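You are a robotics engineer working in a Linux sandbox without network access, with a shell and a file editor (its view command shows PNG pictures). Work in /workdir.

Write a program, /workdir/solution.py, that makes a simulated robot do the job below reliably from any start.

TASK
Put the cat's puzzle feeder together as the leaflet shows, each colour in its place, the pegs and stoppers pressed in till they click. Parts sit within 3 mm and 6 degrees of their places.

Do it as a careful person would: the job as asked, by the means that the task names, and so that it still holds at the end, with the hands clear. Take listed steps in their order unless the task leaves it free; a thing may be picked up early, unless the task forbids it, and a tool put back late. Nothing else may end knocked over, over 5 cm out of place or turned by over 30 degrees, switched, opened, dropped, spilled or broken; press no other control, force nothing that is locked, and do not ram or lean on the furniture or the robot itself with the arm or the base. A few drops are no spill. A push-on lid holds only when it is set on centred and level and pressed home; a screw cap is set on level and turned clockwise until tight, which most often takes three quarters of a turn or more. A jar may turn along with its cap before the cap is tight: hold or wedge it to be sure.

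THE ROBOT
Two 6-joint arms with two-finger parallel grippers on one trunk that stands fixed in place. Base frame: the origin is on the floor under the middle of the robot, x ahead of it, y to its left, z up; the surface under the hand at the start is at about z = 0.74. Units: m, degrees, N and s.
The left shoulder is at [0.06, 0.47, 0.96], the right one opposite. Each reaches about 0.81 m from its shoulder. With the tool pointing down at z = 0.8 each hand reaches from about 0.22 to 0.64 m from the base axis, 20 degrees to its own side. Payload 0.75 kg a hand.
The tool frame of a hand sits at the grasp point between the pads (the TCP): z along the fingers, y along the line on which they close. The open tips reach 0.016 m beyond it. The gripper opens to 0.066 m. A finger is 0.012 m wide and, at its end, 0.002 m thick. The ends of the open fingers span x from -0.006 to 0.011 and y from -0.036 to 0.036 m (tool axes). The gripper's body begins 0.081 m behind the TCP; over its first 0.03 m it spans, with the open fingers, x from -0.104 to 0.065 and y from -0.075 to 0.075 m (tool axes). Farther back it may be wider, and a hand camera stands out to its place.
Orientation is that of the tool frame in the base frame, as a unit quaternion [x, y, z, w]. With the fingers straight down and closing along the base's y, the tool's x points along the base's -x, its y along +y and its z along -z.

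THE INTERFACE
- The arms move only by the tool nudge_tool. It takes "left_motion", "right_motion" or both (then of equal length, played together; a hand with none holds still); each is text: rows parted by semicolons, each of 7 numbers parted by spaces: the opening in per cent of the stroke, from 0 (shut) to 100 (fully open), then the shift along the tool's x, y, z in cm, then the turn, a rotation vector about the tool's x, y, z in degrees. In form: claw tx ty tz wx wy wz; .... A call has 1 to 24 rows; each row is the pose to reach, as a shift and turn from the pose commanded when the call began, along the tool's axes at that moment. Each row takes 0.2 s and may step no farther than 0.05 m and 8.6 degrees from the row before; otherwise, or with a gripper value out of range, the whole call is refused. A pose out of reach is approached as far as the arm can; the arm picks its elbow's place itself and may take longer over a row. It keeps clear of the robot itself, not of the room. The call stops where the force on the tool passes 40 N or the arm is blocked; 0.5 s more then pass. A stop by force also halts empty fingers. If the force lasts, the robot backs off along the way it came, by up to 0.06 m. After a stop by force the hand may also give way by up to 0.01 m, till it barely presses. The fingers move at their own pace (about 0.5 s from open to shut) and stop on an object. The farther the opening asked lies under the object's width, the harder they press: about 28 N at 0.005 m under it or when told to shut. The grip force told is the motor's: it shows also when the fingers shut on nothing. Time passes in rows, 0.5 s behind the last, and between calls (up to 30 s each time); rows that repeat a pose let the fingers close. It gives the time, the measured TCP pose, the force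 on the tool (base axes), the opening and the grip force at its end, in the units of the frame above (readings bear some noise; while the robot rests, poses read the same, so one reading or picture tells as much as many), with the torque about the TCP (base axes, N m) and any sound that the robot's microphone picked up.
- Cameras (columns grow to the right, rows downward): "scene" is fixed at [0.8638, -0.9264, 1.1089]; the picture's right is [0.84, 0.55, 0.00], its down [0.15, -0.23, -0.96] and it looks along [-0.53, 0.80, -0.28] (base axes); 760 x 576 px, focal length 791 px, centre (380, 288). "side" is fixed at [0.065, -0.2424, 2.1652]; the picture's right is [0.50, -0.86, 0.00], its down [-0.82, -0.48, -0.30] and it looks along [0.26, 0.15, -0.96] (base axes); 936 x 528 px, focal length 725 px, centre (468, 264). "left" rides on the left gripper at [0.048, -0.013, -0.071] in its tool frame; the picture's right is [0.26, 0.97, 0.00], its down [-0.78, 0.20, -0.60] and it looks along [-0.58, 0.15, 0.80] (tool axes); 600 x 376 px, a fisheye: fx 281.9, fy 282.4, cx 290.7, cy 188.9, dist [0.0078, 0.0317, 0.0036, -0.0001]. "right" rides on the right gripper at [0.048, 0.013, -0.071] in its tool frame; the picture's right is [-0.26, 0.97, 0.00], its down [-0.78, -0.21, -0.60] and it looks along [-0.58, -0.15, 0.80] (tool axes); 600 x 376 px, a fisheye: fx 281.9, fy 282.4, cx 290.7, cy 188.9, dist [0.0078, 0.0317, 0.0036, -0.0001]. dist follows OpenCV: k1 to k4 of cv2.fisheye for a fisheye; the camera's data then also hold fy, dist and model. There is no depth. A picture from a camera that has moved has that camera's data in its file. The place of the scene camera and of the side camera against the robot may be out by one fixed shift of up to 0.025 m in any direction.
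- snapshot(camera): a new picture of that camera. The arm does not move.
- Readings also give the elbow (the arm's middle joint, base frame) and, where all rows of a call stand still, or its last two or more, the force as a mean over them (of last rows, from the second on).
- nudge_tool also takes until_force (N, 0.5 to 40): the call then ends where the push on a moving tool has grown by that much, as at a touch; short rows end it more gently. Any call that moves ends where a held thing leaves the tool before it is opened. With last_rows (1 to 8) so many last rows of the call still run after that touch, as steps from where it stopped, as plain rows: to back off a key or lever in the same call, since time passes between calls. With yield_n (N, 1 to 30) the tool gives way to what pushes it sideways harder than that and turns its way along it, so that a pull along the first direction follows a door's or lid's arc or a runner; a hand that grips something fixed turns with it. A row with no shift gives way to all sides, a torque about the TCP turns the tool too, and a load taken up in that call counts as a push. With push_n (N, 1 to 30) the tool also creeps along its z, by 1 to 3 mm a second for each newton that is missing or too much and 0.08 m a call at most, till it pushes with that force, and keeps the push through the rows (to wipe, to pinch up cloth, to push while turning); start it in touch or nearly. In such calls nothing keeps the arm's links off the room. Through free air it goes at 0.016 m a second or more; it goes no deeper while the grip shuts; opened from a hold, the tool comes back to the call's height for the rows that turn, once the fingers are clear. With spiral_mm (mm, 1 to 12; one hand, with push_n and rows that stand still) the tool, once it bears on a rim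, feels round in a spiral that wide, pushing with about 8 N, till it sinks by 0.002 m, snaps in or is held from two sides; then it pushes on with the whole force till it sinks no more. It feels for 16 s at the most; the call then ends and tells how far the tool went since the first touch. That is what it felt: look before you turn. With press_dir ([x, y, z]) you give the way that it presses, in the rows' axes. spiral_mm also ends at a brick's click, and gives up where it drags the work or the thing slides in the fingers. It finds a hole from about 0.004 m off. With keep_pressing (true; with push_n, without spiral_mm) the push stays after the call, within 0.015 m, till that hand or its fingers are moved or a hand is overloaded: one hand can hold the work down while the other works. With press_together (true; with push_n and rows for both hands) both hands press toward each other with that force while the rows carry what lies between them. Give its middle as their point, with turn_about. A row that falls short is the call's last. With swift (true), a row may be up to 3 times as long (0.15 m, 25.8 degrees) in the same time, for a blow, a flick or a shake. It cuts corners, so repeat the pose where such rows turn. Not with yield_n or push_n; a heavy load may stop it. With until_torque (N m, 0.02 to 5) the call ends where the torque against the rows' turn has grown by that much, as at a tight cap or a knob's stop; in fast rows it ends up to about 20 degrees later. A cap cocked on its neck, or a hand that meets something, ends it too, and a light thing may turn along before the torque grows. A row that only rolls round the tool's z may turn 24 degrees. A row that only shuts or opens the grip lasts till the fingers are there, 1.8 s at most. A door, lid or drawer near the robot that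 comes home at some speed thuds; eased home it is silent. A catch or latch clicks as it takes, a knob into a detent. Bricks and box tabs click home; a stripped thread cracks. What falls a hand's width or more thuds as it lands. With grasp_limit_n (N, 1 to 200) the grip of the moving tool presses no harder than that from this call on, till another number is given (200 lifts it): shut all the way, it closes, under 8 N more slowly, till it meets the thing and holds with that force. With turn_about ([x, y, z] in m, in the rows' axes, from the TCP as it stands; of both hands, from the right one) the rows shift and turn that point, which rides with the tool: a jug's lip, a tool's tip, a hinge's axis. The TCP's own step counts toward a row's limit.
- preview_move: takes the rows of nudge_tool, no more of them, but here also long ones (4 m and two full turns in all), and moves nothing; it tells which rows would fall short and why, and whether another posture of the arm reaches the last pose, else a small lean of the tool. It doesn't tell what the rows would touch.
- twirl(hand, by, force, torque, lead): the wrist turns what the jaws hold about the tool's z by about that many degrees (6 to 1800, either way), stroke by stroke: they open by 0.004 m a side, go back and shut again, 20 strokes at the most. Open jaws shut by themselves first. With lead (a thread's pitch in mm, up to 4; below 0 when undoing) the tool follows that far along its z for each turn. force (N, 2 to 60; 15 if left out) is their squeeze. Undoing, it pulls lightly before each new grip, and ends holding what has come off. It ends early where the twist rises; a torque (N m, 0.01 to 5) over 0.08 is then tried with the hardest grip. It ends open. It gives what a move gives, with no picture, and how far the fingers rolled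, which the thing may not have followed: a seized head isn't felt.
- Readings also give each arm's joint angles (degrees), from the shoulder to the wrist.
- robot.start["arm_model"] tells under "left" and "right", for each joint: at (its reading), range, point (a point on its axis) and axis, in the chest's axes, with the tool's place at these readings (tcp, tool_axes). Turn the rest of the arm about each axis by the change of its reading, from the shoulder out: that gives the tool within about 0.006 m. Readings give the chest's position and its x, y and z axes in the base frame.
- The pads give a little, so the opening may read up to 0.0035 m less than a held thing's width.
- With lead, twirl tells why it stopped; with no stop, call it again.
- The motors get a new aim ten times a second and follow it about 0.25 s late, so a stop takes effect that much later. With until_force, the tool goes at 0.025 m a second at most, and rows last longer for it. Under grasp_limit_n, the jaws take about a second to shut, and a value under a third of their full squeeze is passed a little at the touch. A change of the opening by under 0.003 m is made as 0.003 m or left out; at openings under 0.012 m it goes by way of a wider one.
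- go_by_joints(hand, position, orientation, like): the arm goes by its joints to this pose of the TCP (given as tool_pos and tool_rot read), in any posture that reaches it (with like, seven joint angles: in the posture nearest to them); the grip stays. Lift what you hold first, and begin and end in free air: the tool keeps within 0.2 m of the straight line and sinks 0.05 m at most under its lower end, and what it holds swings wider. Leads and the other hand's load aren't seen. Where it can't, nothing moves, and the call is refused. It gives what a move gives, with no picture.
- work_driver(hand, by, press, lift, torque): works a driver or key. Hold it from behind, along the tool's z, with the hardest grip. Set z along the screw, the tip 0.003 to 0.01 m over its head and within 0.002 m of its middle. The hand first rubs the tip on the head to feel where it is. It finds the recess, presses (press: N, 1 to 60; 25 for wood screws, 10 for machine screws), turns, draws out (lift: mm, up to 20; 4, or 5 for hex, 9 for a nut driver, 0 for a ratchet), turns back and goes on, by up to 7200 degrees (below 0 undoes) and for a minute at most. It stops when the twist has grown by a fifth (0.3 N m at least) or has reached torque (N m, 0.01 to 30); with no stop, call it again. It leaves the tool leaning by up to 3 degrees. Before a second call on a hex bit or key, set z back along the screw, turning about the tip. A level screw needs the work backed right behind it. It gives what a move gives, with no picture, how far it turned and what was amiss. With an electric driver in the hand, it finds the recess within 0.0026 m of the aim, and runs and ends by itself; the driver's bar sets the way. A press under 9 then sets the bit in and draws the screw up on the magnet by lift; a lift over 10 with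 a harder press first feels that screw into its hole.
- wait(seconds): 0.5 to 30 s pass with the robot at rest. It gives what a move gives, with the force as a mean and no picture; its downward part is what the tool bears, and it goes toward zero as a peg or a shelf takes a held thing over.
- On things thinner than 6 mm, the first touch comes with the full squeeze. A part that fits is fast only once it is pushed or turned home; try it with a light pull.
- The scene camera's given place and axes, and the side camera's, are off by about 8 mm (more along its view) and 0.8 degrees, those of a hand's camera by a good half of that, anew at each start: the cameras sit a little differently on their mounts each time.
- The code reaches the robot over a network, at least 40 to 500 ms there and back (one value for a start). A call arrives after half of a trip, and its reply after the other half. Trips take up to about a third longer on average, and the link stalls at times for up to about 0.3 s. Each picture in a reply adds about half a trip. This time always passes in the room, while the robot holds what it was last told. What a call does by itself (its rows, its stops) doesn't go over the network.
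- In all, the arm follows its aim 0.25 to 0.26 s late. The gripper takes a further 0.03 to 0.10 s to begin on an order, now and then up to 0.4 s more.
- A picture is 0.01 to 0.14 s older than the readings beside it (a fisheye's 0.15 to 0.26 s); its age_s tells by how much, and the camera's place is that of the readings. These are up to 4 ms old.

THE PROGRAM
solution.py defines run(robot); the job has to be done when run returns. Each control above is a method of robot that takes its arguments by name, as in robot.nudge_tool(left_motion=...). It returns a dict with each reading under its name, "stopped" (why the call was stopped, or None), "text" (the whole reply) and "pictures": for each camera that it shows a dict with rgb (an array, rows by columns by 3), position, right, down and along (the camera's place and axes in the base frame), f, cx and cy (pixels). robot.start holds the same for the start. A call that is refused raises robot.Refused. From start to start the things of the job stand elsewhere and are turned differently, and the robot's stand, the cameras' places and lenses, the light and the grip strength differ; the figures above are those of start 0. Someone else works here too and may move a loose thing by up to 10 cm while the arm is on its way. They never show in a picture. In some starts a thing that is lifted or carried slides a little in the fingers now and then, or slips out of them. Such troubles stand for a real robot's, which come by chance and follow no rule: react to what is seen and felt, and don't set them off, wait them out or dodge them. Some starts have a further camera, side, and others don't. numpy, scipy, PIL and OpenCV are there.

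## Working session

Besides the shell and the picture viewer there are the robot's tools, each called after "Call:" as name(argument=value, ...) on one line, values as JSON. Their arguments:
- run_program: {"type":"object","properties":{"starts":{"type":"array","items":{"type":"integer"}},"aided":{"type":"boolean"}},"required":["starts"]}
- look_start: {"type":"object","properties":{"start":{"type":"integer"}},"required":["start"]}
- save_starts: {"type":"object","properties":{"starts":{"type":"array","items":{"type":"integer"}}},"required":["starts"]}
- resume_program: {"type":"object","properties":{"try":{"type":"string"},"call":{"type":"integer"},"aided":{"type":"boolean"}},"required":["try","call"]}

Start 0 reads:
time_s: 0.0
left_tool_pos: [0.3797, 0.3074, 1.087]
left_tool_rot: [0.0, 1.0, 0.005, -0.009]
left_contact_force: [0.3, 0.1, 0.5]
left_wrist_torque: [0.01, -0.03, -0.02]
left_grip_width: 0.0659
left_grasp_force: 0.0
left_joint angles: [27.0, 0.9, 0.0, 83.8, 0.0, 96.5, 26.9]
left_elbow: [0.117, 0.441, 1.259]
right_tool_pos: [0.3453, -0.064, 0.9657]
right_tool_rot: [-0.004, 1.0, -0.01, -0.007]
right_contact_force: [-0.1, -0.9, -0.2]
right_wrist_torque: [0.05, -0.01, 0.0]
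right_grip_width: 0.0659
right_grasp_force: 0.0
right_joint angles: [54.8, 30.1, 0.0, 64.6, 0.1, 86.7, 54.3]
right_elbow: [0.176, -0.305, 1.1902]
chest position: [-0.0, -0.0001, 0.96]
chest axes: [[1.0, 0.0, 0.0], [0.0, 1.0, 0.0], [0.0, 0.0, 1.0]]
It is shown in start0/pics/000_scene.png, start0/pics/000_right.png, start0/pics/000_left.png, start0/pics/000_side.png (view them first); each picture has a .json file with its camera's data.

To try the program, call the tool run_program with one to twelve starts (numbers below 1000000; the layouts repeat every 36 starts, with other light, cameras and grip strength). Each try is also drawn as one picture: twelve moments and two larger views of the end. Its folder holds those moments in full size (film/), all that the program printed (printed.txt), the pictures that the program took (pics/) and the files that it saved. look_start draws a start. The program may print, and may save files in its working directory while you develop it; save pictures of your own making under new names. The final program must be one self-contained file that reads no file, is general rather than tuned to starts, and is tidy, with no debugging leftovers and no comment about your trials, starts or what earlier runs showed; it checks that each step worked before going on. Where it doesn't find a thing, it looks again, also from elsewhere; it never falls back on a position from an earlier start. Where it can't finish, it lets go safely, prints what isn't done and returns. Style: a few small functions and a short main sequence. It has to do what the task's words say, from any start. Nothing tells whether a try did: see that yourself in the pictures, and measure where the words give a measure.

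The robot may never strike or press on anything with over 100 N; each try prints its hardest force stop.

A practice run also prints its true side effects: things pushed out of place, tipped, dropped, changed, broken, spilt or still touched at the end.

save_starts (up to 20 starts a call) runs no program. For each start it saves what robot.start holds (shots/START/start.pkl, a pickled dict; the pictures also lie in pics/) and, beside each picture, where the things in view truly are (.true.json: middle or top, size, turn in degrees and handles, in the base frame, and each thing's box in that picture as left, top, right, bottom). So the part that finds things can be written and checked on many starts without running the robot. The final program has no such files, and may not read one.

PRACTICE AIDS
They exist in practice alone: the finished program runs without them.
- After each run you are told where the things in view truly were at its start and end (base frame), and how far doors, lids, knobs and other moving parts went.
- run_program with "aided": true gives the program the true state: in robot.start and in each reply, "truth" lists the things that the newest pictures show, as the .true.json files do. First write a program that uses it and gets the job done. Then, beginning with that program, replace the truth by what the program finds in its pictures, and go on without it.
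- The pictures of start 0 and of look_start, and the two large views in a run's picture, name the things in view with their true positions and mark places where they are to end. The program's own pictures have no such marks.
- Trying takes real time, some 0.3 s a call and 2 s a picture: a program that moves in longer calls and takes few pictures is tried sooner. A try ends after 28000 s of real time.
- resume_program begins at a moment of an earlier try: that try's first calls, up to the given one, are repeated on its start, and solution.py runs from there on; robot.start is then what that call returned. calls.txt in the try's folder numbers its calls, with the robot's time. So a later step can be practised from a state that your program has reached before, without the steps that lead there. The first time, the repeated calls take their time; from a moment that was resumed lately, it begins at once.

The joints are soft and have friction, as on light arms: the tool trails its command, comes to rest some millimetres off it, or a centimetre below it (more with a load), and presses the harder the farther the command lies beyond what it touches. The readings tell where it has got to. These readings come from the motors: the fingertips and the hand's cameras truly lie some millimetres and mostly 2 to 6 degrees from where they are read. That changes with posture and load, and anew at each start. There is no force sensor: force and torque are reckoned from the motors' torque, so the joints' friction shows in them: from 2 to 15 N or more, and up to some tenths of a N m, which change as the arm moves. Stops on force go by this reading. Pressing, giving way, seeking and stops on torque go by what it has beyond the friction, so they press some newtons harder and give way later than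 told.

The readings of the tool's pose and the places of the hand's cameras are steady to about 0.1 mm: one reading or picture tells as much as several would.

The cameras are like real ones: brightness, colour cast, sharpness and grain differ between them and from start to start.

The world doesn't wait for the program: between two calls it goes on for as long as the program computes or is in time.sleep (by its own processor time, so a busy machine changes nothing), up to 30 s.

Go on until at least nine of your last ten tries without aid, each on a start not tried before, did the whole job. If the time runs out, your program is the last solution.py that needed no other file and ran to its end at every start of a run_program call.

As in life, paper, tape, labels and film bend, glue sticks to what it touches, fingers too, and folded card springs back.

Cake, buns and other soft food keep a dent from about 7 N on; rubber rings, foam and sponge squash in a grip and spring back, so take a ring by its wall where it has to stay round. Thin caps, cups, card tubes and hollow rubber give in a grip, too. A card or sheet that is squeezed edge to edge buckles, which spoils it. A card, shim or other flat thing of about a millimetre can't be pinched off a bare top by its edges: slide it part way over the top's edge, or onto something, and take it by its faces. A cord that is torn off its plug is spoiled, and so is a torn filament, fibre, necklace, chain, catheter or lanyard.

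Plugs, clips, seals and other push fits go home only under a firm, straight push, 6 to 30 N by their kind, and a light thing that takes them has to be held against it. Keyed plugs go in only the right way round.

```bash
cd /workdir; ls -laR . | head -60; cat start0/pics/*.json; nproc; python3 --version
```

```text
.:
total 16
drwxr-xr-x  4 agent agent 4096 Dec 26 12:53 .
drwxr-xr-x 22 root  root  4096 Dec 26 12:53 ..
drwxr-xr-x  2 agent agent 4096 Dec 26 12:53 pics
drwxr-xr-x  3 agent agent 4096 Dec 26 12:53 start0

./pics:
total 8
drwxr-xr-x 2 agent agent 4096 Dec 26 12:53 .
drwxr-xr-x 4 agent agent 4096 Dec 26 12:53 ..

./start0:
total 12
drwxr-xr-x 3 agent agent 4096 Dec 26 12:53 .
drwxr-xr-x 4 agent agent 4096 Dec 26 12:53 ..
drwxr-xr-x 2 agent agent 4096 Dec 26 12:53 pics

./start0/pics:
total 1888
drwxr-xr-x 2 agent agent   4096 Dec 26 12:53 .
drwxr-xr-x 3 agent agent   4096 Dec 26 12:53 ..
-rw-r--r-- 1 agent agent    273 Jan  1  1970 000_left.json
-rw-r--r-- 1 agent agent 343895 Jan  1  1970 000_left.png
-rw-r--r-- 1 agent agent    274 Jan  1  1970 000_right.json
-rw-r--r-- 1 agent agent 323903 Jan  1  1970 000_right.png
-rw-r--r-- 1 agent agent    196 Jan  1  1970 000_scene.json
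-rw-r--r-- 1 agent agent 589671 Jan  1  1970 000_scene.png
-rw-r--r-- 1 agent agent    198 Jan  1  1970 000_side.json
-rw-r--r-- 1 agent agent 645723 Jan  1  1970 000_side.png
{"position": [0.332, 0.2947, 1.1583], "right": [-0.2558, 0.9666, 0.0156], "down": [0.7869, 0.1988, 0.5841], "along": [0.5616, 0.1616, -0.8115], "f": 281.9, "cx": 290.7, "cy": 188.9, "fy": 282.4, "dist": [0.0078, 0.0317, 0.0036, -0.0001], "model": "fisheye", "age_s": 0.218}{"position": [0.2971, -0.051, 1.0373], "right": [0.247, 0.9688, -0.0215], "down": [0.7865, -0.1875, 0.5884], "along": [0.566, -0.1623, -0.8083], "f": 281.9, "cx": 290.7, "cy": 188.9, "fy": 282.4, "dist": [0.0078, 0.0317, 0.0036, -0.0001], "model": "fisheye", "age_s": 0.228}{"position": [0.8638, -0.9264, 1.1089], "right": [0.8352, 0.55, 0.0], "down": [0.1513, -0.2298, -0.9614], "along": [-0.5288, 0.8029, -0.2752], "f": 791.3, "cx": 380.0, "cy": 288.0, "age_s": 0.082}{"position": [0.065, -0.2424, 2.1652], "right": [0.5049, -0.8632, 0.0], "down": [-0.8244, -0.4822, -0.2964], "along": [0.2559, 0.1497, -0.9551], "f": 725.3, "cx": 468.0, "cy": 264.0, "age_s": 0.046}2
Python 3.13.15
```

View /workdir/start0/pics/000_scene.png

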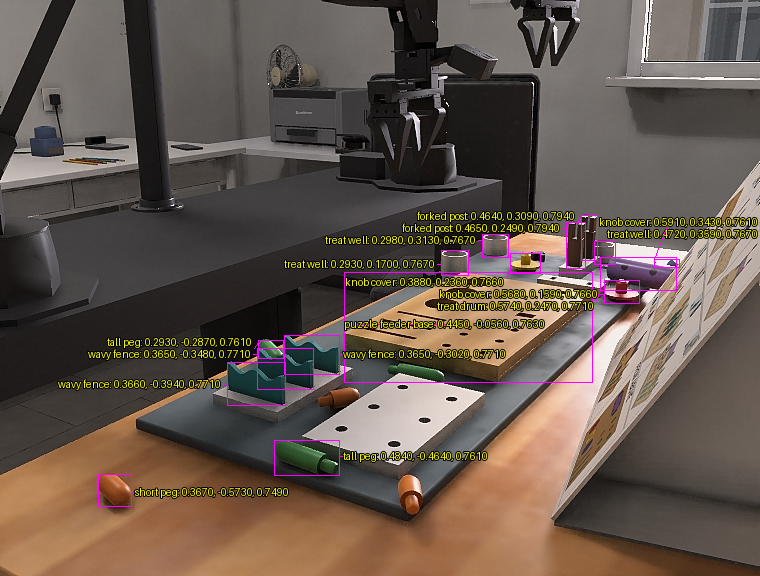

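View /workdir/start0/pics/000_right.png

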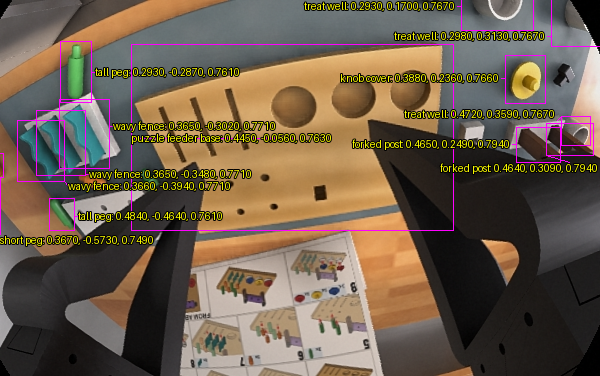

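View /workdir/start0/pics/000_left.png

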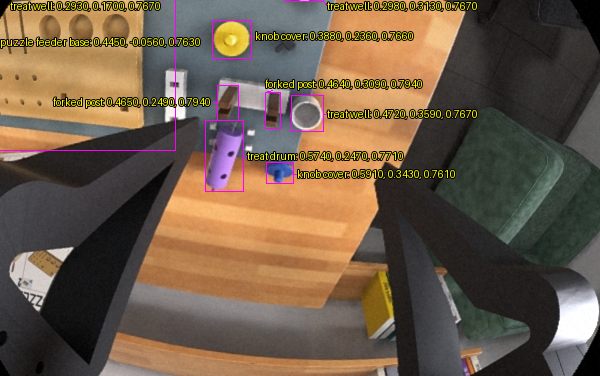

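View /workdir/start0/pics/000_side.png

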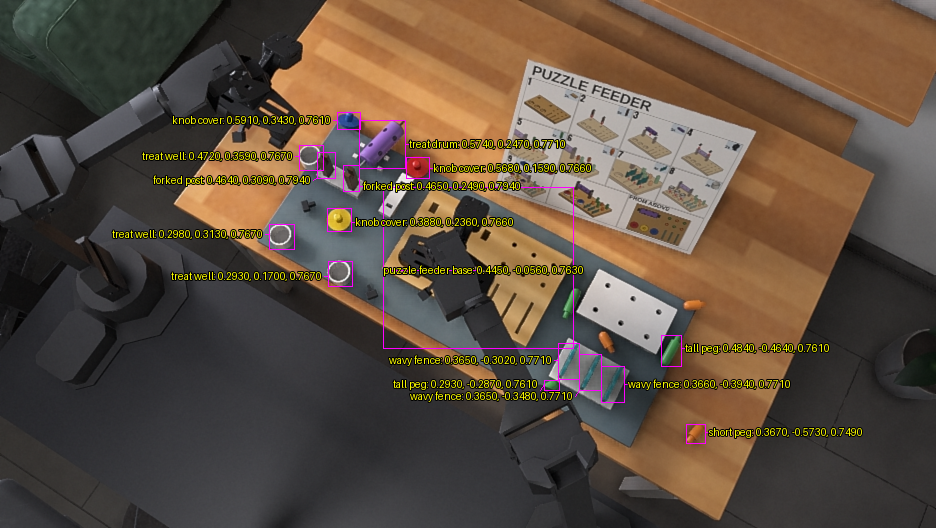

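Call:
save_starts(starts=[0,1,2,3,4,5,6,7,8,9,10,11,12,13,14,15,16,17])

```text
shots/0: start.pkl, pics/000_scene.true.json, pics/000_right.true.json, pics/000_left.true.json, pics/000_side.true.json
shots/1: start.pkl, pics/000_scene.true.json, pics/000_right.true.json, pics/000_left.true.json, pics/000_side.true.json
shots/2: start.pkl, pics/000_scene.true.json, pics/000_right.true.json, pics/000_left.true.json, pics/000_side.true.json
shots/3: start.pkl, pics/000_scene.true.json, pics/000_right.true.json, pics/000_left.true.json, pics/000_side.true.json
shots/4: start.pkl, pics/000_scene.true.json, pics/000_right.true.json, pics/000_left.true.json, pics/000_side.true.json
shots/5: start.pkl, pics/000_scene.true.json, pics/000_right.true.json, pics/000_left.true.json, pics/000_side.true.json
shots/6: start.pkl, pics/000_scene.true.json, pics/000_right.true.json, pics/000_left.true.json, pics/000_side.true.json
shots/7: start.pkl, pics/000_scene.true.json, pics/000_right.true.json, pics/000_left.true.json, pics/000_side.true.json
shots/8: start.pkl, pics/000_scene.true.json, pics/000_right.true.json, pics/000_left.true.json, pics/000_side.true.json
shots/9: start.pkl, pics/000_scene.true.json, pics/000_right.true.json, pics/000_left.true.json, pics/000_side.true.json
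shots/10: start.pkl, pics/000_scene.true.json, pics/000_right.true.json, pics/000_left.true.json, pics/000_side.true.json
shots/11: start.pkl, pics/000_scene.true.json, pics/000_right.true.json, pics/000_left.true.json, pics/000_side.true.json
shots/12: start.pkl, pics/000_scene.true.json, pics/000_right.true.json, pics/000_left.true.json, pics/000_side.true.json
shots/13: start.pkl, pics/000_scene.true.json, pics/000_right.true.json, pics/000_left.true.json, pics/000_side.true.json
shots/14: start.pkl, pics/000_scene.true.json, pics/000_right.true.json, pics/000_left.true.json, pics/000_side.true.json
shots/15: start.pkl, pics/000_scene.true.json, pics/000_right.true.json, pics/000_left.true.json, pics/000_side.true.json
shots/16: start.pkl, pics/000_scene.true.json, pics/000_right.true.json, pics/000_left.true.json, pics/000_side.true.json
shots/17: start.pkl, pics/000_scene.true.json, pics/000_right.true.json, pics/000_left.true.json, pics/000_side.true.json
```

Call:
save_starts(starts=[18,19,20,21,22,23,24,25,26,27,28,29,30,31,32,33,34,35])

```text
shots/18: start.pkl, pics/000_scene.true.json, pics/000_right.true.json, pics/000_left.true.json, pics/000_side.true.json
shots/19: start.pkl, pics/000_scene.true.json, pics/000_right.true.json, pics/000_left.true.json, pics/000_side.true.json
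shots/20: start.pkl, pics/000_scene.true.json, pics/000_right.true.json, pics/000_left.true.json, pics/000_side.true.json
shots/21: start.pkl, pics/000_scene.true.json, pics/000_right.true.json, pics/000_left.true.json, pics/000_side.true.json
shots/22: start.pkl, pics/000_scene.true.json, pics/000_right.true.json, pics/000_left.true.json, pics/000_side.true.json
shots/23: start.pkl, pics/000_scene.true.json, pics/000_right.true.json, pics/000_left.true.json, pics/000_side.true.json
shots/24: start.pkl, pics/000_scene.true.json, pics/000_right.true.json, pics/000_left.true.json, pics/000_side.true.json
shots/25: start.pkl, pics/000_scene.true.json, pics/000_right.true.json, pics/000_left.true.json, pics/000_side.true.json
shots/26: start.pkl, pics/000_scene.true.json, pics/000_right.true.json, pics/000_left.true.json, pics/000_side.true.json
shots/27: start.pkl, pics/000_scene.true.json, pics/000_right.true.json, pics/000_left.true.json, pics/000_side.true.json
shots/28: start.pkl, pics/000_scene.true.json, pics/000_right.true.json, pics/000_left.true.json, pics/000_side.true.json
shots/29: start.pkl, pics/000_scene.true.json, pics/000_right.true.json, pics/000_left.true.json, pics/000_side.true.json
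shots/30: start.pkl, pics/000_scene.true.json, pics/000_right.true.json, pics/000_left.true.json, pics/000_side.true.json
shots/31: start.pkl, pics/000_scene.true.json, pics/000_right.true.json, pics/000_left.true.json, pics/000_side.true.json
shots/32: start.pkl, pics/000_scene.true.json, pics/000_right.true.json, pics/000_left.true.json, pics/000_side.true.json
shots/33: start.pkl, pics/000_scene.true.json, pics/000_right.true.json, pics/000_left.true.json, pics/000_side.true.json
shots/34: start.pkl, pics/000_scene.true.json, pics/000_right.true.json, pics/000_left.true.json, pics/000_side.true.json
shots/35: start.pkl, pics/000_scene.true.json, pics/000_right.true.json, pics/000_left.true.json, pics/000_side.true.json
```

```bash
cd /workdir; ls -R shots/0; cat shots/0/pics/000_side.true.json; python3 -c "
import pickle
s=pickle.load(open('shots/0/start.pkl','rb'))
for k,v in s.items():
    if k=='pictures':
        for c,p in v.items(): print(c,{a:(b if a!='rgb' else b.shape) for a,b in p.items()})
    else: print(k,':',v)
"; pip list 2>/dev/null; free -g
```

```text
shots/0:
pics
start.pkl

shots/0/pics:
000_left.json
000_left.png
000_left.true.json
000_right.json
000_right.png
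000_right.true.json
000_scene.json
000_scene.png
000_scene.true.json
000_side.json
000_side.png
000_side.true.json
{"time_s": 0.0, "things": [{"name": "puzzle feeder base", "centre": [0.445, -0.056, 0.763], "size": [0.32, 0.2, 0.022], "yaw": -89.0, "tilt": 0, "foot_top_z": [0.752, 0.774], "box": [383, 187, 573, 348]}, {"name": "wavy fence", "centre": [0.365, -0.302, 0.771], "size": [0.006, 0.07, 0.039], "yaw": -89.0, "tilt": 0, "foot_top_z": [0.752, 0.791], "box": [558, 343, 579, 379]}, {"name": "wavy fence", "centre": [0.365, -0.348, 0.771], "size": [0.006, 0.07, 0.039], "yaw": -89.0, "tilt": 0, "foot_top_z": [0.752, 0.791], "box": [579, 354, 601, 390]}, {"name": "wavy fence", "centre": [0.366, -0.394, 0.771], "size": [0.006, 0.07, 0.039], "yaw": -89.0, "tilt": 0, "foot_top_z": [0.752, 0.791], "box": [601, 366, 624, 402]}, {"name": "treat well", "centre": [0.472, 0.359, 0.767], "size": [0.044, 0.044, 0.03], "yaw": -180.0, "tilt": 0, "foot_top_z": [0.752, 0.782], "box": [299, 145, 323, 170]}, {"name": "treat well", "centre": [0.293, 0.17, 0.767], "size": [0.044, 0.044, 0.03], "yaw": -148.0, "tilt": 0, "foot_top_z": [0.752, 0.782], "box": [328, 261, 352, 286]}, {"name": "treat well", "centre": [0.298, 0.313, 0.767], "size": [0.044, 0.044, 0.03], "yaw": -101.0, "tilt": 0, "foot_top_z": [0.752, 0.782], "box": [269, 224, 294, 249]}, {"name": "knob cover", "centre": [0.568, 0.159, 0.766], "size": [0.048, 0.048, 0.029], "yaw": 62.0, "tilt": 0, "foot_top_z": [0.752, 0.781], "box": [406, 157, 429, 178]}, {"name": "knob cover", "centre": [0.388, 0.236, 0.766], "size": [0.048, 0.048, 0.029], "yaw": 161.0, "tilt": 0, "foot_top_z": [0.752, 0.781], "box": [327, 208, 351, 231]}, {"name": "knob cover", "centre": [0.591, 0.343, 0.761], "size": [0.048, 0.048, 0.029], "yaw": -99.0, "tilt":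 34, "foot_top_z": [0.733, 0.789], "box": [337, 112, 360, 129]}, {"name": "forked post", "centre": [0.464, 0.309, 0.794], "size": [0.014, 0.022, 0.085], "yaw": -89.0, "tilt": 0, "foot_top_z": [0.752, 0.837], "box": [317, 152, 335, 178]}, {"name": "forked post", "centre": [0.465, 0.249, 0.794], "size": [0.014, 0.022, 0.085], "yaw": -89.0, "tilt": 0, "foot_top_z": [0.752, 0.837], "box": [343, 165, 359, 191]}, {"name": "treat drum", "centre": [0.574, 0.247, 0.771], "size": [0.138, 0.038, 0.038], "yaw": 170.0, "tilt": 11, "foot_top_z": [0.748, 0.793], "box": [359, 120, 405, 168]}, {"name": "tall peg", "centre": [0.484, -0.464, 0.761], "size": [0.018, 0.018, 0.065], "yaw": -92.0, "tilt": 90, "foot_top_z": [0.749, 0.773], "box": [661, 335, 681, 366]}, {"name": "short peg", "centre": [0.367, -0.573, 0.749], "size": [0.018, 0.018, 0.043], "yaw": 75.0, "tilt": 90, "foot_top_z": [0.74, 0.759], "box": [686, 424, 705, 443]}, {"name": "tall peg", "centre": [0.293, -0.287, 0.761], "size": [0.018, 0.018, 0.065], "yaw": 58.0, "tilt": 90, "foot_top_z": [0.75, 0.771], "box": [544, 380, 559, 390]}]}stopped : None
text : time_s: 0.0
left_tool_pos: [0.3797, 0.3074, 1.087]
left_tool_rot: [0.0, 1.0, 0.005, -0.009]
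left_contact_force: [0.3, 0.1, 0.5]
left_wrist_torque: [0.01, -0.03, -0.02]
left_grip_width: 0.0659
left_grasp_force: 0.0
left_joint angles: [27.0, 0.9, 0.0, 83.8, 0.0, 96.5, 26.9]
left_elbow: [0.117, 0.441, 1.259]
right_tool_pos: [0.3453, -0.064, 0.9657]
right_tool_rot: [-0.004, 1.0, -0.01, -0.007]
right_contact_force: [-0.1, -0.9, -0.2]
right_wrist_torque: [0.05, -0.01, 0.0]
right_grip_width: 0.0659
right_grasp_force: 0.0
right_joint angles: [54.8, 30.1, 0.0, 64.6, 0.1, 86.7, 54.3]
right_elbow: [0.176, -0.305, 1.1902]
chest position: [-0.0, -0.0001, 0.96]
chest axes: [[1.0, 0.0, 0.0], [0.0, 1.0, 0.0], [0.0, 0.0, 1.0]]
time_s : 0.0
left_tool_pos : [0.3797, 0.3074, 1.087]
left_tool_rot : [0.0, 1.0, 0.005, -0.009]
left_contact_force : [0.3, 0.1, 0.5]
left_wrist_torque : [0.01, -0.03, -0.02]
left_grip_width : 0.0659
left_grasp_force : 0.0
left_joint angles : [27.0, 0.9, 0.0, 83.8, 0.0, 96.5, 26.9]
left_elbow : [0.117, 0.441, 1.259]
right_tool_pos : [0.3453, -0.064, 0.9657]
right_tool_rot : [-0.004, 1.0, -0.01, -0.007]
right_contact_force : [-0.1, -0.9, -0.2]
right_wrist_torque : [0.05, -0.01, 0.0]
right_grip_width : 0.0659
right_grasp_force : 0.0
right_joint angles : [54.8, 30.1, 0.0, 64.6, 0.1, 86.7, 54.3]
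right_elbow : [0.176, -0.305, 1.1902]
chest position : [-0.0, -0.0001, 0.96]
chest axes : [[1.0, 0.0, 0.0], [0.0, 1.0, 0.0], [0.0, 0.0, 1.0]]
scene {'position': array([ 0.8638, -0.9264,  1.1089]), 'right': array([0.8352, 0.55  , 0.    ]), 'down': array([ 0.1513, -0.2298, -0.9614]), 'along': array([-0.5288,  0.8029, -0.2752]), 'f': 791.3, 'cx': 380.0, 'cy': 288.0, 'age_s': 0.082, 'rgb': (576, 760, 3)}
right {'position': array([ 0.2971, -0.051 ,  1.0373]), 'right': array([ 0.247 ,  0.9688, -0.0215]), 'down': array([ 0.7865, -0.1875,  0.5884]), 'along': array([ 0.566 , -0.1623, -0.8083]), 'f': 281.9, 'cx': 290.7, 'cy': 188.9, 'fy': 282.4, 'dist': array([ 0.0078,  0.0317,  0.0036, -0.0001]), 'model': 'fisheye', 'age_s': 0.228, 'rgb': (376, 600, 3)}
left {'position': array([0.332 , 0.2947, 1.1583]), 'right': array([-0.2558,  0.9666,  0.0156]), 'down': array([0.7869, 0.1988, 0.5841]), 'along': array([ 0.5616,  0.1616, -0.8115]), 'f': 281.9, 'cx': 290.7, 'cy': 188.9, 'fy': 282.4, 'dist': array([ 0.0078,  0.0317,  0.0036, -0.0001]), 'model': 'fisheye', 'age_s': 0.218, 'rgb': (376, 600, 3)}
side {'position': array([ 0.065 , -0.2424,  2.1652]), 'right': array([ 0.5049, -0.8632,  0.    ]), 'down': array([-0.8244, -0.4822, -0.2964]), 'along': array([ 0.2559,  0.1497, -0.9551]), 'f': 725.3, 'cx': 468.0, 'cy': 264.0, 'age_s': 0.046, 'rgb': (528, 936, 3)}
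arm_model : {'left': {'at': [26.99, 0.89, 0.0, 83.81, -0.05, 96.54, 26.89], 'range': [[-175.0, 175.0], [-104.0, 70.0], [0.0, 0.0], [2.0, 178.0], [-175.0, 175.0], [-105.0, 126.0], [-175.0, 175.0]], 'point': [[0.06, 0.47, -0.048], [0.06, 0.47, 0.0], [0.06, 0.47, 0.0], [0.1172, 0.4409, 0.299], [0.2947, 0.3505, 0.3175], [0.3834, 0.3053, 0.3267], [0.3814, 0.3064, 0.222]], 'axis': [[0.0, 0.0, -1.0], [0.4538, 0.8911, 0.0], [0.0, 0.0, 0.0], [0.4538, 0.8911, 0.0], [-0.8873, 0.4518, -0.0923], [0.4537, 0.8912, 0.0008], [0.019, -0.0106, 0.9998]], 'slides': [False, False, False, False, False, False, False], 'tcp': [0.3797, 0.3074, 0.127], 'tool_axes': [[-0.9998, 0.0007, 0.0182], [0.0009, 0.9999, 0.0106], [-0.0182, 0.0106, -0.9998]]}, 'right': {'at': [54.85, 30.07, 0.0, 64.61, 0.1, 86.71, 54.32], 'range': [[-175.0, 175.0], [-104.0, 70.0], [0.0, 0.0], [2.0, 178.0], [-175.0, 175.0], [-105.0, 126.0], [-175.0, 175.0]], 'point': [[0.06, -0.47, -0.0481], [0.06, -0.47, 0.0], [0.06, -0.47, 0.0], [0.1762, -0.305, 0.2298], [0.291, -0.142, 0.2135], [0.3484, -0.0605, 0.2053], [0.3468, -0.0625, 0.1006]], 'axis': [[0.0, 0.0, 1.0], [-0.8176, 0.5757, 0.0], [0.0, 0.0, 0.0], [-0.8176, 0.5757, 0.0], [0.5738, 0.8149, -0.0815], [-0.8175, 0.5759, 0.0018], [-0.0154, -0.0187, -0.9997]], 'slides': [False, False, False, False, False, False, False], 'tcp': [0.3454, -0.0642, 0.0057], 'tool_axes': [[-0.9999, -0.0082, 0.0147], [-0.0084, 0.9998, -0.0186], [-0.0146, -0.0187, -0.9997]]}}
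               total        used        free      shared  buff/cache   available
Mem:               3           0           3           0           0           3
Swap:              0           0           0
```

```bash
cd /workdir; python3 -c "
import cv2, numpy as np, pickle
print(cv2.__version__)
import scipy; print(scipy.__version__, np.__version__)
for i in range(36):
    s=pickle.load(open(f'shots/{i}/start.pkl','rb'))
    print(i,{c:(p['rgb'].shape[:2],round(p['f']),np.round(p['position'],2).tolist()) for c,p in s['pictures'].items() if c in('scene','side')}, s['pictures']['left']['rgb'].shape, s['pictures']['left']['f'], s['left_tool_pos'], s['right_tool_pos'])
im=cv2.imread('shots/0/pics/000_side.png')
c=im[40:270,480:780]
cv2.imwrite('pics/a.png',cv2.resize(c,None,fx=4,fy=4,interpolation=cv2.INTER_CUBIC))
c=im[90:470,250:730]
cv2.imwrite('pics/b.png',cv2.resize(c,None,fx=3,fy=3,interpolation=cv2.INTER_CUBIC))
"; python3 -c "import matplotlib" ; python3 -c "import numba"; python3 -c "import sklearn"; python3 -c "import torch"; which gcc g++ cc
```

```text
4.12.0
1.16.1 2.3.5
0 {'scene': ((576, 760), 791, [0.86, -0.93, 1.11]), 'side': ((528, 936), 725, [0.06, -0.24, 2.17])} (376, 600, 3) 281.9 [0.3797, 0.3074, 1.087] [0.3453, -0.064, 0.9657]
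1 {'scene': ((576, 760), 743, [0.05, 0.81, 1.13]), 'side': ((528, 936), 710, [0.62, -0.01, 1.84])} (376, 600, 3) 281.9 [0.3431, 0.2403, 1.0964] [0.3486, -0.0488, 1.0245]
2 {'scene': ((576, 760), 684, [0.23, -0.98, 1.24]), 'side': ((528, 936), 725, [0.15, -0.13, 1.85])} (376, 600, 3) 281.9 [0.315, 0.1628, 1.0469] [0.3256, -0.1362, 1.0222]
3 {'scene': ((576, 760), 791, [0.06, 0.9, 1.14]), 'side': ((528, 936), 725, [0.5, 0.03, 1.87])} (376, 600, 3) 281.9 [0.3233, 0.3066, 1.0583] [0.3492, -0.0348, 0.9653]
4 {'scene': ((576, 760), 769, [0.22, 0.88, 1.25]), 'side': ((528, 936), 587, [0.08, -0.2, 1.82])} (376, 600, 3) 281.9 [0.3771, 0.3308, 1.0652] [0.2815, -0.0605, 1.0444]
5 {'scene': ((576, 760), 791, [-0.22, 0.91, 1.44]), 'side': ((528, 936), 497, [0.69, -0.23, 1.78])} (376, 600, 3) 281.9 [0.3631, 0.2066, 1.0101] [0.3884, -0.1514, 0.9675]
6 {'scene': ((576, 760), 749, [0.26, 0.88, 1.26]), 'side': ((528, 936), 509, [0.2, -0.14, 1.87])} (376, 600, 3) 281.9 [0.4011, 0.3231, 1.0578] [0.2825, -0.0557, 1.0444]
7 {'scene': ((576, 760), 653, [0.28, 0.9, 1.14]), 'side': ((528, 936), 629, [0.18, 0.1, 1.89])} (376, 600, 3) 281.9 [0.3997, 0.3435, 1.0103] [0.2858, -0.0368, 1.0445]
8 {'scene': ((576, 760), 712, [0.21, 0.96, 1.09]), 'side': ((528, 936), 466, [0.41, -0.03, 1.86])} (376, 600, 3) 281.9 [0.411, 0.3222, 1.0626] [0.3489, -0.0396, 0.9655]
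9 {'scene': ((576, 760), 722, [0.15, 0.9, 1.13]), 'side': ((528, 936), 605, [0.12, -0.19, 1.78])} (376, 600, 3) 281.9 [0.4065, 0.3244, 1.0184] [0.3501, -0.0207, 0.965]
10 {'scene': ((576, 760), 639, [0.73, -1.01, 1.17]), 'side': ((528, 936), 574, [0.17, -0.39, 1.86])} (376, 600, 3) 281.9 [0.3686, 0.1967, 1.0071] [0.3224, -0.1432, 0.9915]
11 {'scene': ((576, 760), 764, [0.16, 0.76, 1.2]), 'side': ((528, 936), 398, [0.26, -0.23, 1.87])} (376, 600, 3) 281.9 [0.3437, 0.2375, 1.0059] [0.3391, -0.0948, 1.019]
12 {'scene': ((576, 760), 668, [0.09, 0.81, 1.11]), 'side': ((528, 936), 514, [0.13, -0.3, 1.85])} (376, 600, 3) 281.9 [0.3745, 0.1847, 0.9884] [0.3302, -0.1244, 1.0409]
13 {'scene': ((576, 760), 677, [0.84, 0.68, 1.17]), 'side': ((528, 936), 601, [0.2, -0.12, 1.87])} (376, 600, 3) 281.9 [0.3572, 0.2178, 1.0663] [0.2826, -0.0577, 1.0603]
14 {'scene': ((576, 760), 620, [0.29, 0.85, 1.07]), 'side': ((528, 936), 725, [-0.01, -0.25, 2.14])} (376, 600, 3) 281.9 [0.3576, 0.2169, 1.0661] [0.2693, -0.1047, 1.0824]
15 {'scene': ((576, 760), 791, [0.16, 1.2, 1.28]), 'side': ((528, 936), 725, [0.16, 0.4, 2.14])} (376, 600, 3) 281.9 [0.2978, 0.192, 1.0929] [0.349, -0.0367, 0.9664]
16 {'scene': ((576, 760), 654, [0.16, 0.85, 1.13]), 'side': ((528, 936), 470, [0.54, -0.14, 1.88])} (376, 600, 3) 281.9 [0.3448, 0.2378, 1.0832] [0.3399, -0.0934, 1.0155]
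17 {'scene': ((576, 760), 713, [-0.01, 0.85, 1.27]), 'side': ((528, 936), 632, [0.16, -0.19, 1.84])} (376, 600, 3) 281.9 [0.3444, 0.328, 1.0365] [0.3495, -0.0356, 0.9934]
18 {'scene': ((576, 760), 695, [0.23, 0.94, 1.22]), 'side': ((528, 936), 449, [0.48, -0.37, 1.82])} (376, 600, 3) 281.9 [0.4208, 0.3546, 1.0218] [0.3444, -0.07, 0.9661]
19 {'scene': ((576, 760), 791, [-0.01, 1.16, 1.23]), 'side': ((528, 936), 637, [0.07, -0.2, 1.82])} (376, 600, 3) 281.9 [0.3707, 0.2856, 0.9976] [0.2756, -0.0864, 1.056]
20 {'scene': ((576, 760), 660, [0.83, 0.65, 1.09]), 'side': ((528, 936), 547, [0.11, -0.36, 1.77])} (376, 600, 3) 281.9 [0.3835, 0.165, 0.9682] [0.2768, -0.0822, 1.0604]
21 {'scene': ((576, 760), 636, [0.3, 1.02, 1.15]), 'side': ((528, 936), 725, [-1.12, 1.97, 2.32])} (376, 600, 3) 281.9 [0.4418, 0.3507, 1.012] [0.3507, -0.0102, 0.9648]
22 {'scene': ((576, 760), 659, [0.2, 0.81, 1.27]), 'side': ((528, 936), 519, [0.71, -0.1, 1.82])} (376, 600, 3) 281.9 [0.3653, 0.2038, 1.0016] [0.3291, -0.1277, 1.0542]
23 {'scene': ((576, 760), 791, [0.18, 0.86, 1.14]), 'side': ((528, 936), 575, [0.09, -0.26, 1.84])} (376, 600, 3) 281.9 [0.3171, 0.157, 1.074] [0.328, -0.1294, 1.0354]
24 {'scene': ((576, 760), 778, [0.11, 0.84, 1.32]), 'side': ((528, 936), 619, [0.66, -0.12, 1.92])} (376, 600, 3) 281.9 [0.3265, 0.1354, 1.0422] [0.3239, -0.1395, 1.0523]
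25 {'scene': ((576, 760), 736, [0.6, 0.86, 1.07]), 'side': ((528, 936), 545, [0.13, -0.08, 1.86])} (376, 600, 3) 281.9 [0.4441, 0.3345, 1.027] [0.3415, -0.0871, 0.9916]
26 {'scene': ((576, 760), 649, [0.55, -0.97, 1.19]), 'side': ((528, 936), 725, [0.21, -0.11, 1.84])} (376, 600, 3) 281.9 [0.3121, 0.1673, 1.0488] [0.3356, -0.1085, 1.003]
27 {'scene': ((576, 760), 699, [0.7, -0.88, 1.16]), 'side': ((528, 936), 421, [0.21, -0.07, 1.85])} (376, 600, 3) 281.9 [0.3643, 0.3199, 1.0044] [0.3488, -0.0413, 0.9901]
28 {'scene': ((576, 760), 791, [0.12, 0.81, 1.19]), 'side': ((528, 936), 616, [0.57, -0.08, 1.83])} (376, 600, 3) 281.9 [0.3085, 0.1746, 1.0791] [0.3359, -0.105, 1.0304]
29 {'scene': ((576, 760), 791, [0.39, 1.21, 1.2]), 'side': ((528, 936), 712, [0.01, -0.34, 2.15])} (376, 600, 3) 281.9 [0.3753, 0.3022, 1.0357] [0.2827, -0.0545, 1.0461]
30 {'scene': ((576, 760), 634, [0.3, 0.91, 1.16]), 'side': ((528, 936), 725, [0.08, -0.2, 2.16])} (376, 600, 3) 281.9 [0.4416, 0.3064, 0.9984] [0.3364, -0.1059, 1.0267]
31 {'scene': ((576, 760), 791, [0.18, 1.24, 1.3]), 'side': ((528, 936), 616, [0.0, 0.12, 1.8])} (376, 600, 3) 281.9 [0.3999, 0.3591, 1.0373] [0.3406, -0.0876, 0.9983]
32 {'scene': ((576, 760), 683, [0.27, 0.94, 1.07]), 'side': ((528, 936), 532, [0.21, -0.08, 1.82])} (376, 600, 3) 281.9 [0.3898, 0.3411, 1.0255] [0.349, -0.0359, 0.9653]
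33 {'scene': ((576, 760), 748, [0.85, -0.9, 1.1]), 'side': ((528, 936), 538, [0.11, -0.34, 1.79])} (376, 600, 3) 281.9 [0.2598, 0.1292, 1.0919] [0.3274, -0.1333, 1.0312]
34 {'scene': ((576, 760), 720, [0.74, -0.87, 1.12]), 'side': ((528, 936), 519, [0.19, -0.14, 1.84])} (376, 600, 3) 281.9 [0.3129, 0.1672, 1.0475] [0.3371, -0.1029, 1.0176]
35 {'scene': ((576, 760), 695, [0.27, 0.94, 1.13]), 'side': ((528, 936), 571, [0.19, -0.06, 1.84])} (376, 600, 3) 281.9 [0.319, 0.3131, 1.0721] [0.3501, -0.0173, 0.9658]Traceback (most recent call last):
  File "<string>", line 1, in <module>
    import matplotlib
ModuleNotFoundError: No module named 'matplotlib'
Traceback (most recent call last):
  File "<string>", line 1, in <module>
    import numba
ModuleNotFoundError: No module named 'numba'
Traceback (most recent call last):
  File "<string>", line 1, in <module>
    import sklearn
ModuleNotFoundError: No module named 'sklearn'
Traceback (most recent call last):
  File "<string>", line 1, in <module>
    import torch
ModuleNotFoundError: No module named 'torch'
which: no gcc in (/usr/local/sbin:/usr/local/bin:/usr/sbin:/usr/bin:/sbin:/bin)
which: no g++ in (/usr/local/sbin:/usr/local/bin:/usr/sbin:/usr/bin:/sbin:/bin)
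which: no cc in (/usr/local/sbin:/usr/local/bin:/usr/sbin:/usr/bin:/sbin:/bin)
```

View /workdir/pics/a.png

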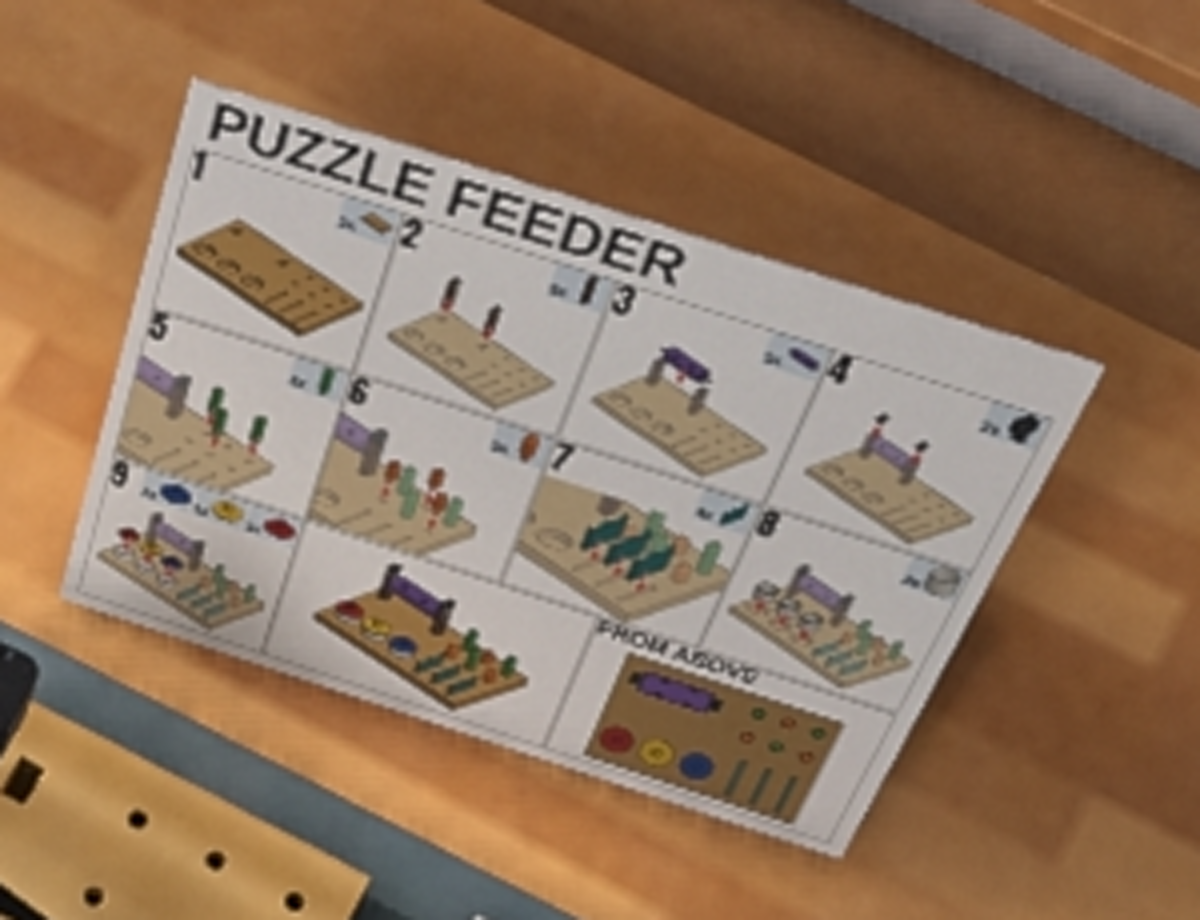

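View /workdir/pics/b.png

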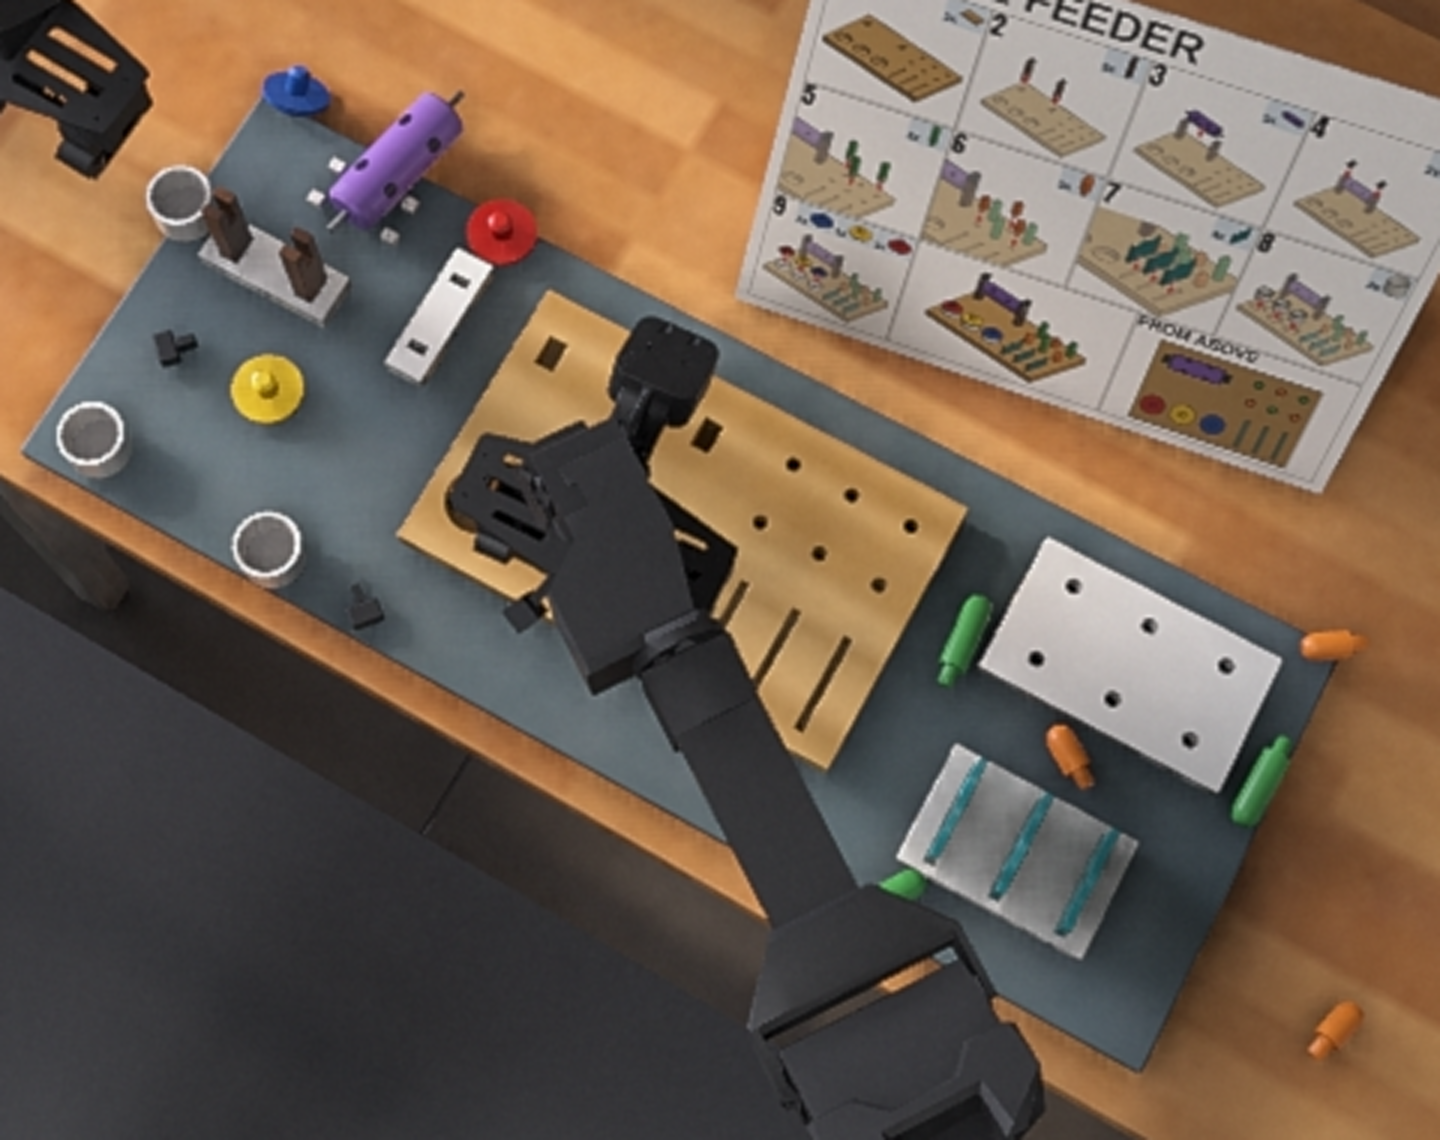

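```bash
cd /workdir; cat > mont.py <<'E'
import cv2, numpy as np, pickle, sys
def topview(p, z=0.76, x0=0.15,x1=0.95,y0=-0.7,y1=0.7,res=0.002):
    xs=np.arange(x1,x0,-res); ys=np.arange(y1,y0,-res)
    X,Y=np.meshgrid(xs,ys,indexing='ij')
    P=np.stack([X,Y,np.full_like(X,z)],-1)-p['position']
    d=P@p['along']
    u=P@p['right']/d*p['f']+p['cx']; v=P@p['down']/d*p['f']+p['cy']
    return cv2.remap(p['rgb'][...,::-1].copy(),u.astype('f4'),v.astype('f4'),cv2.INTER_CUBIC)
if __name__=='__main__':
  for k in range(6):
    ims=[]
    for i in range(k*6,k*6+6):
        s=pickle.load(open(f'shots/{i}/start.pkl','rb'))
        t=topview(s['pictures']['side'],res=0.0016)
        cv2.putText(t,str(i),(10,30),0,1,(0,255,255),2)
        ims.append(t)
    cv2.imwrite(f'pics/m{k}.png',np.vstack([np.hstack(ims[j:j+2]) for j in (0,2,4)]))
E
python3 mont.py
```

```text
(no output)
```

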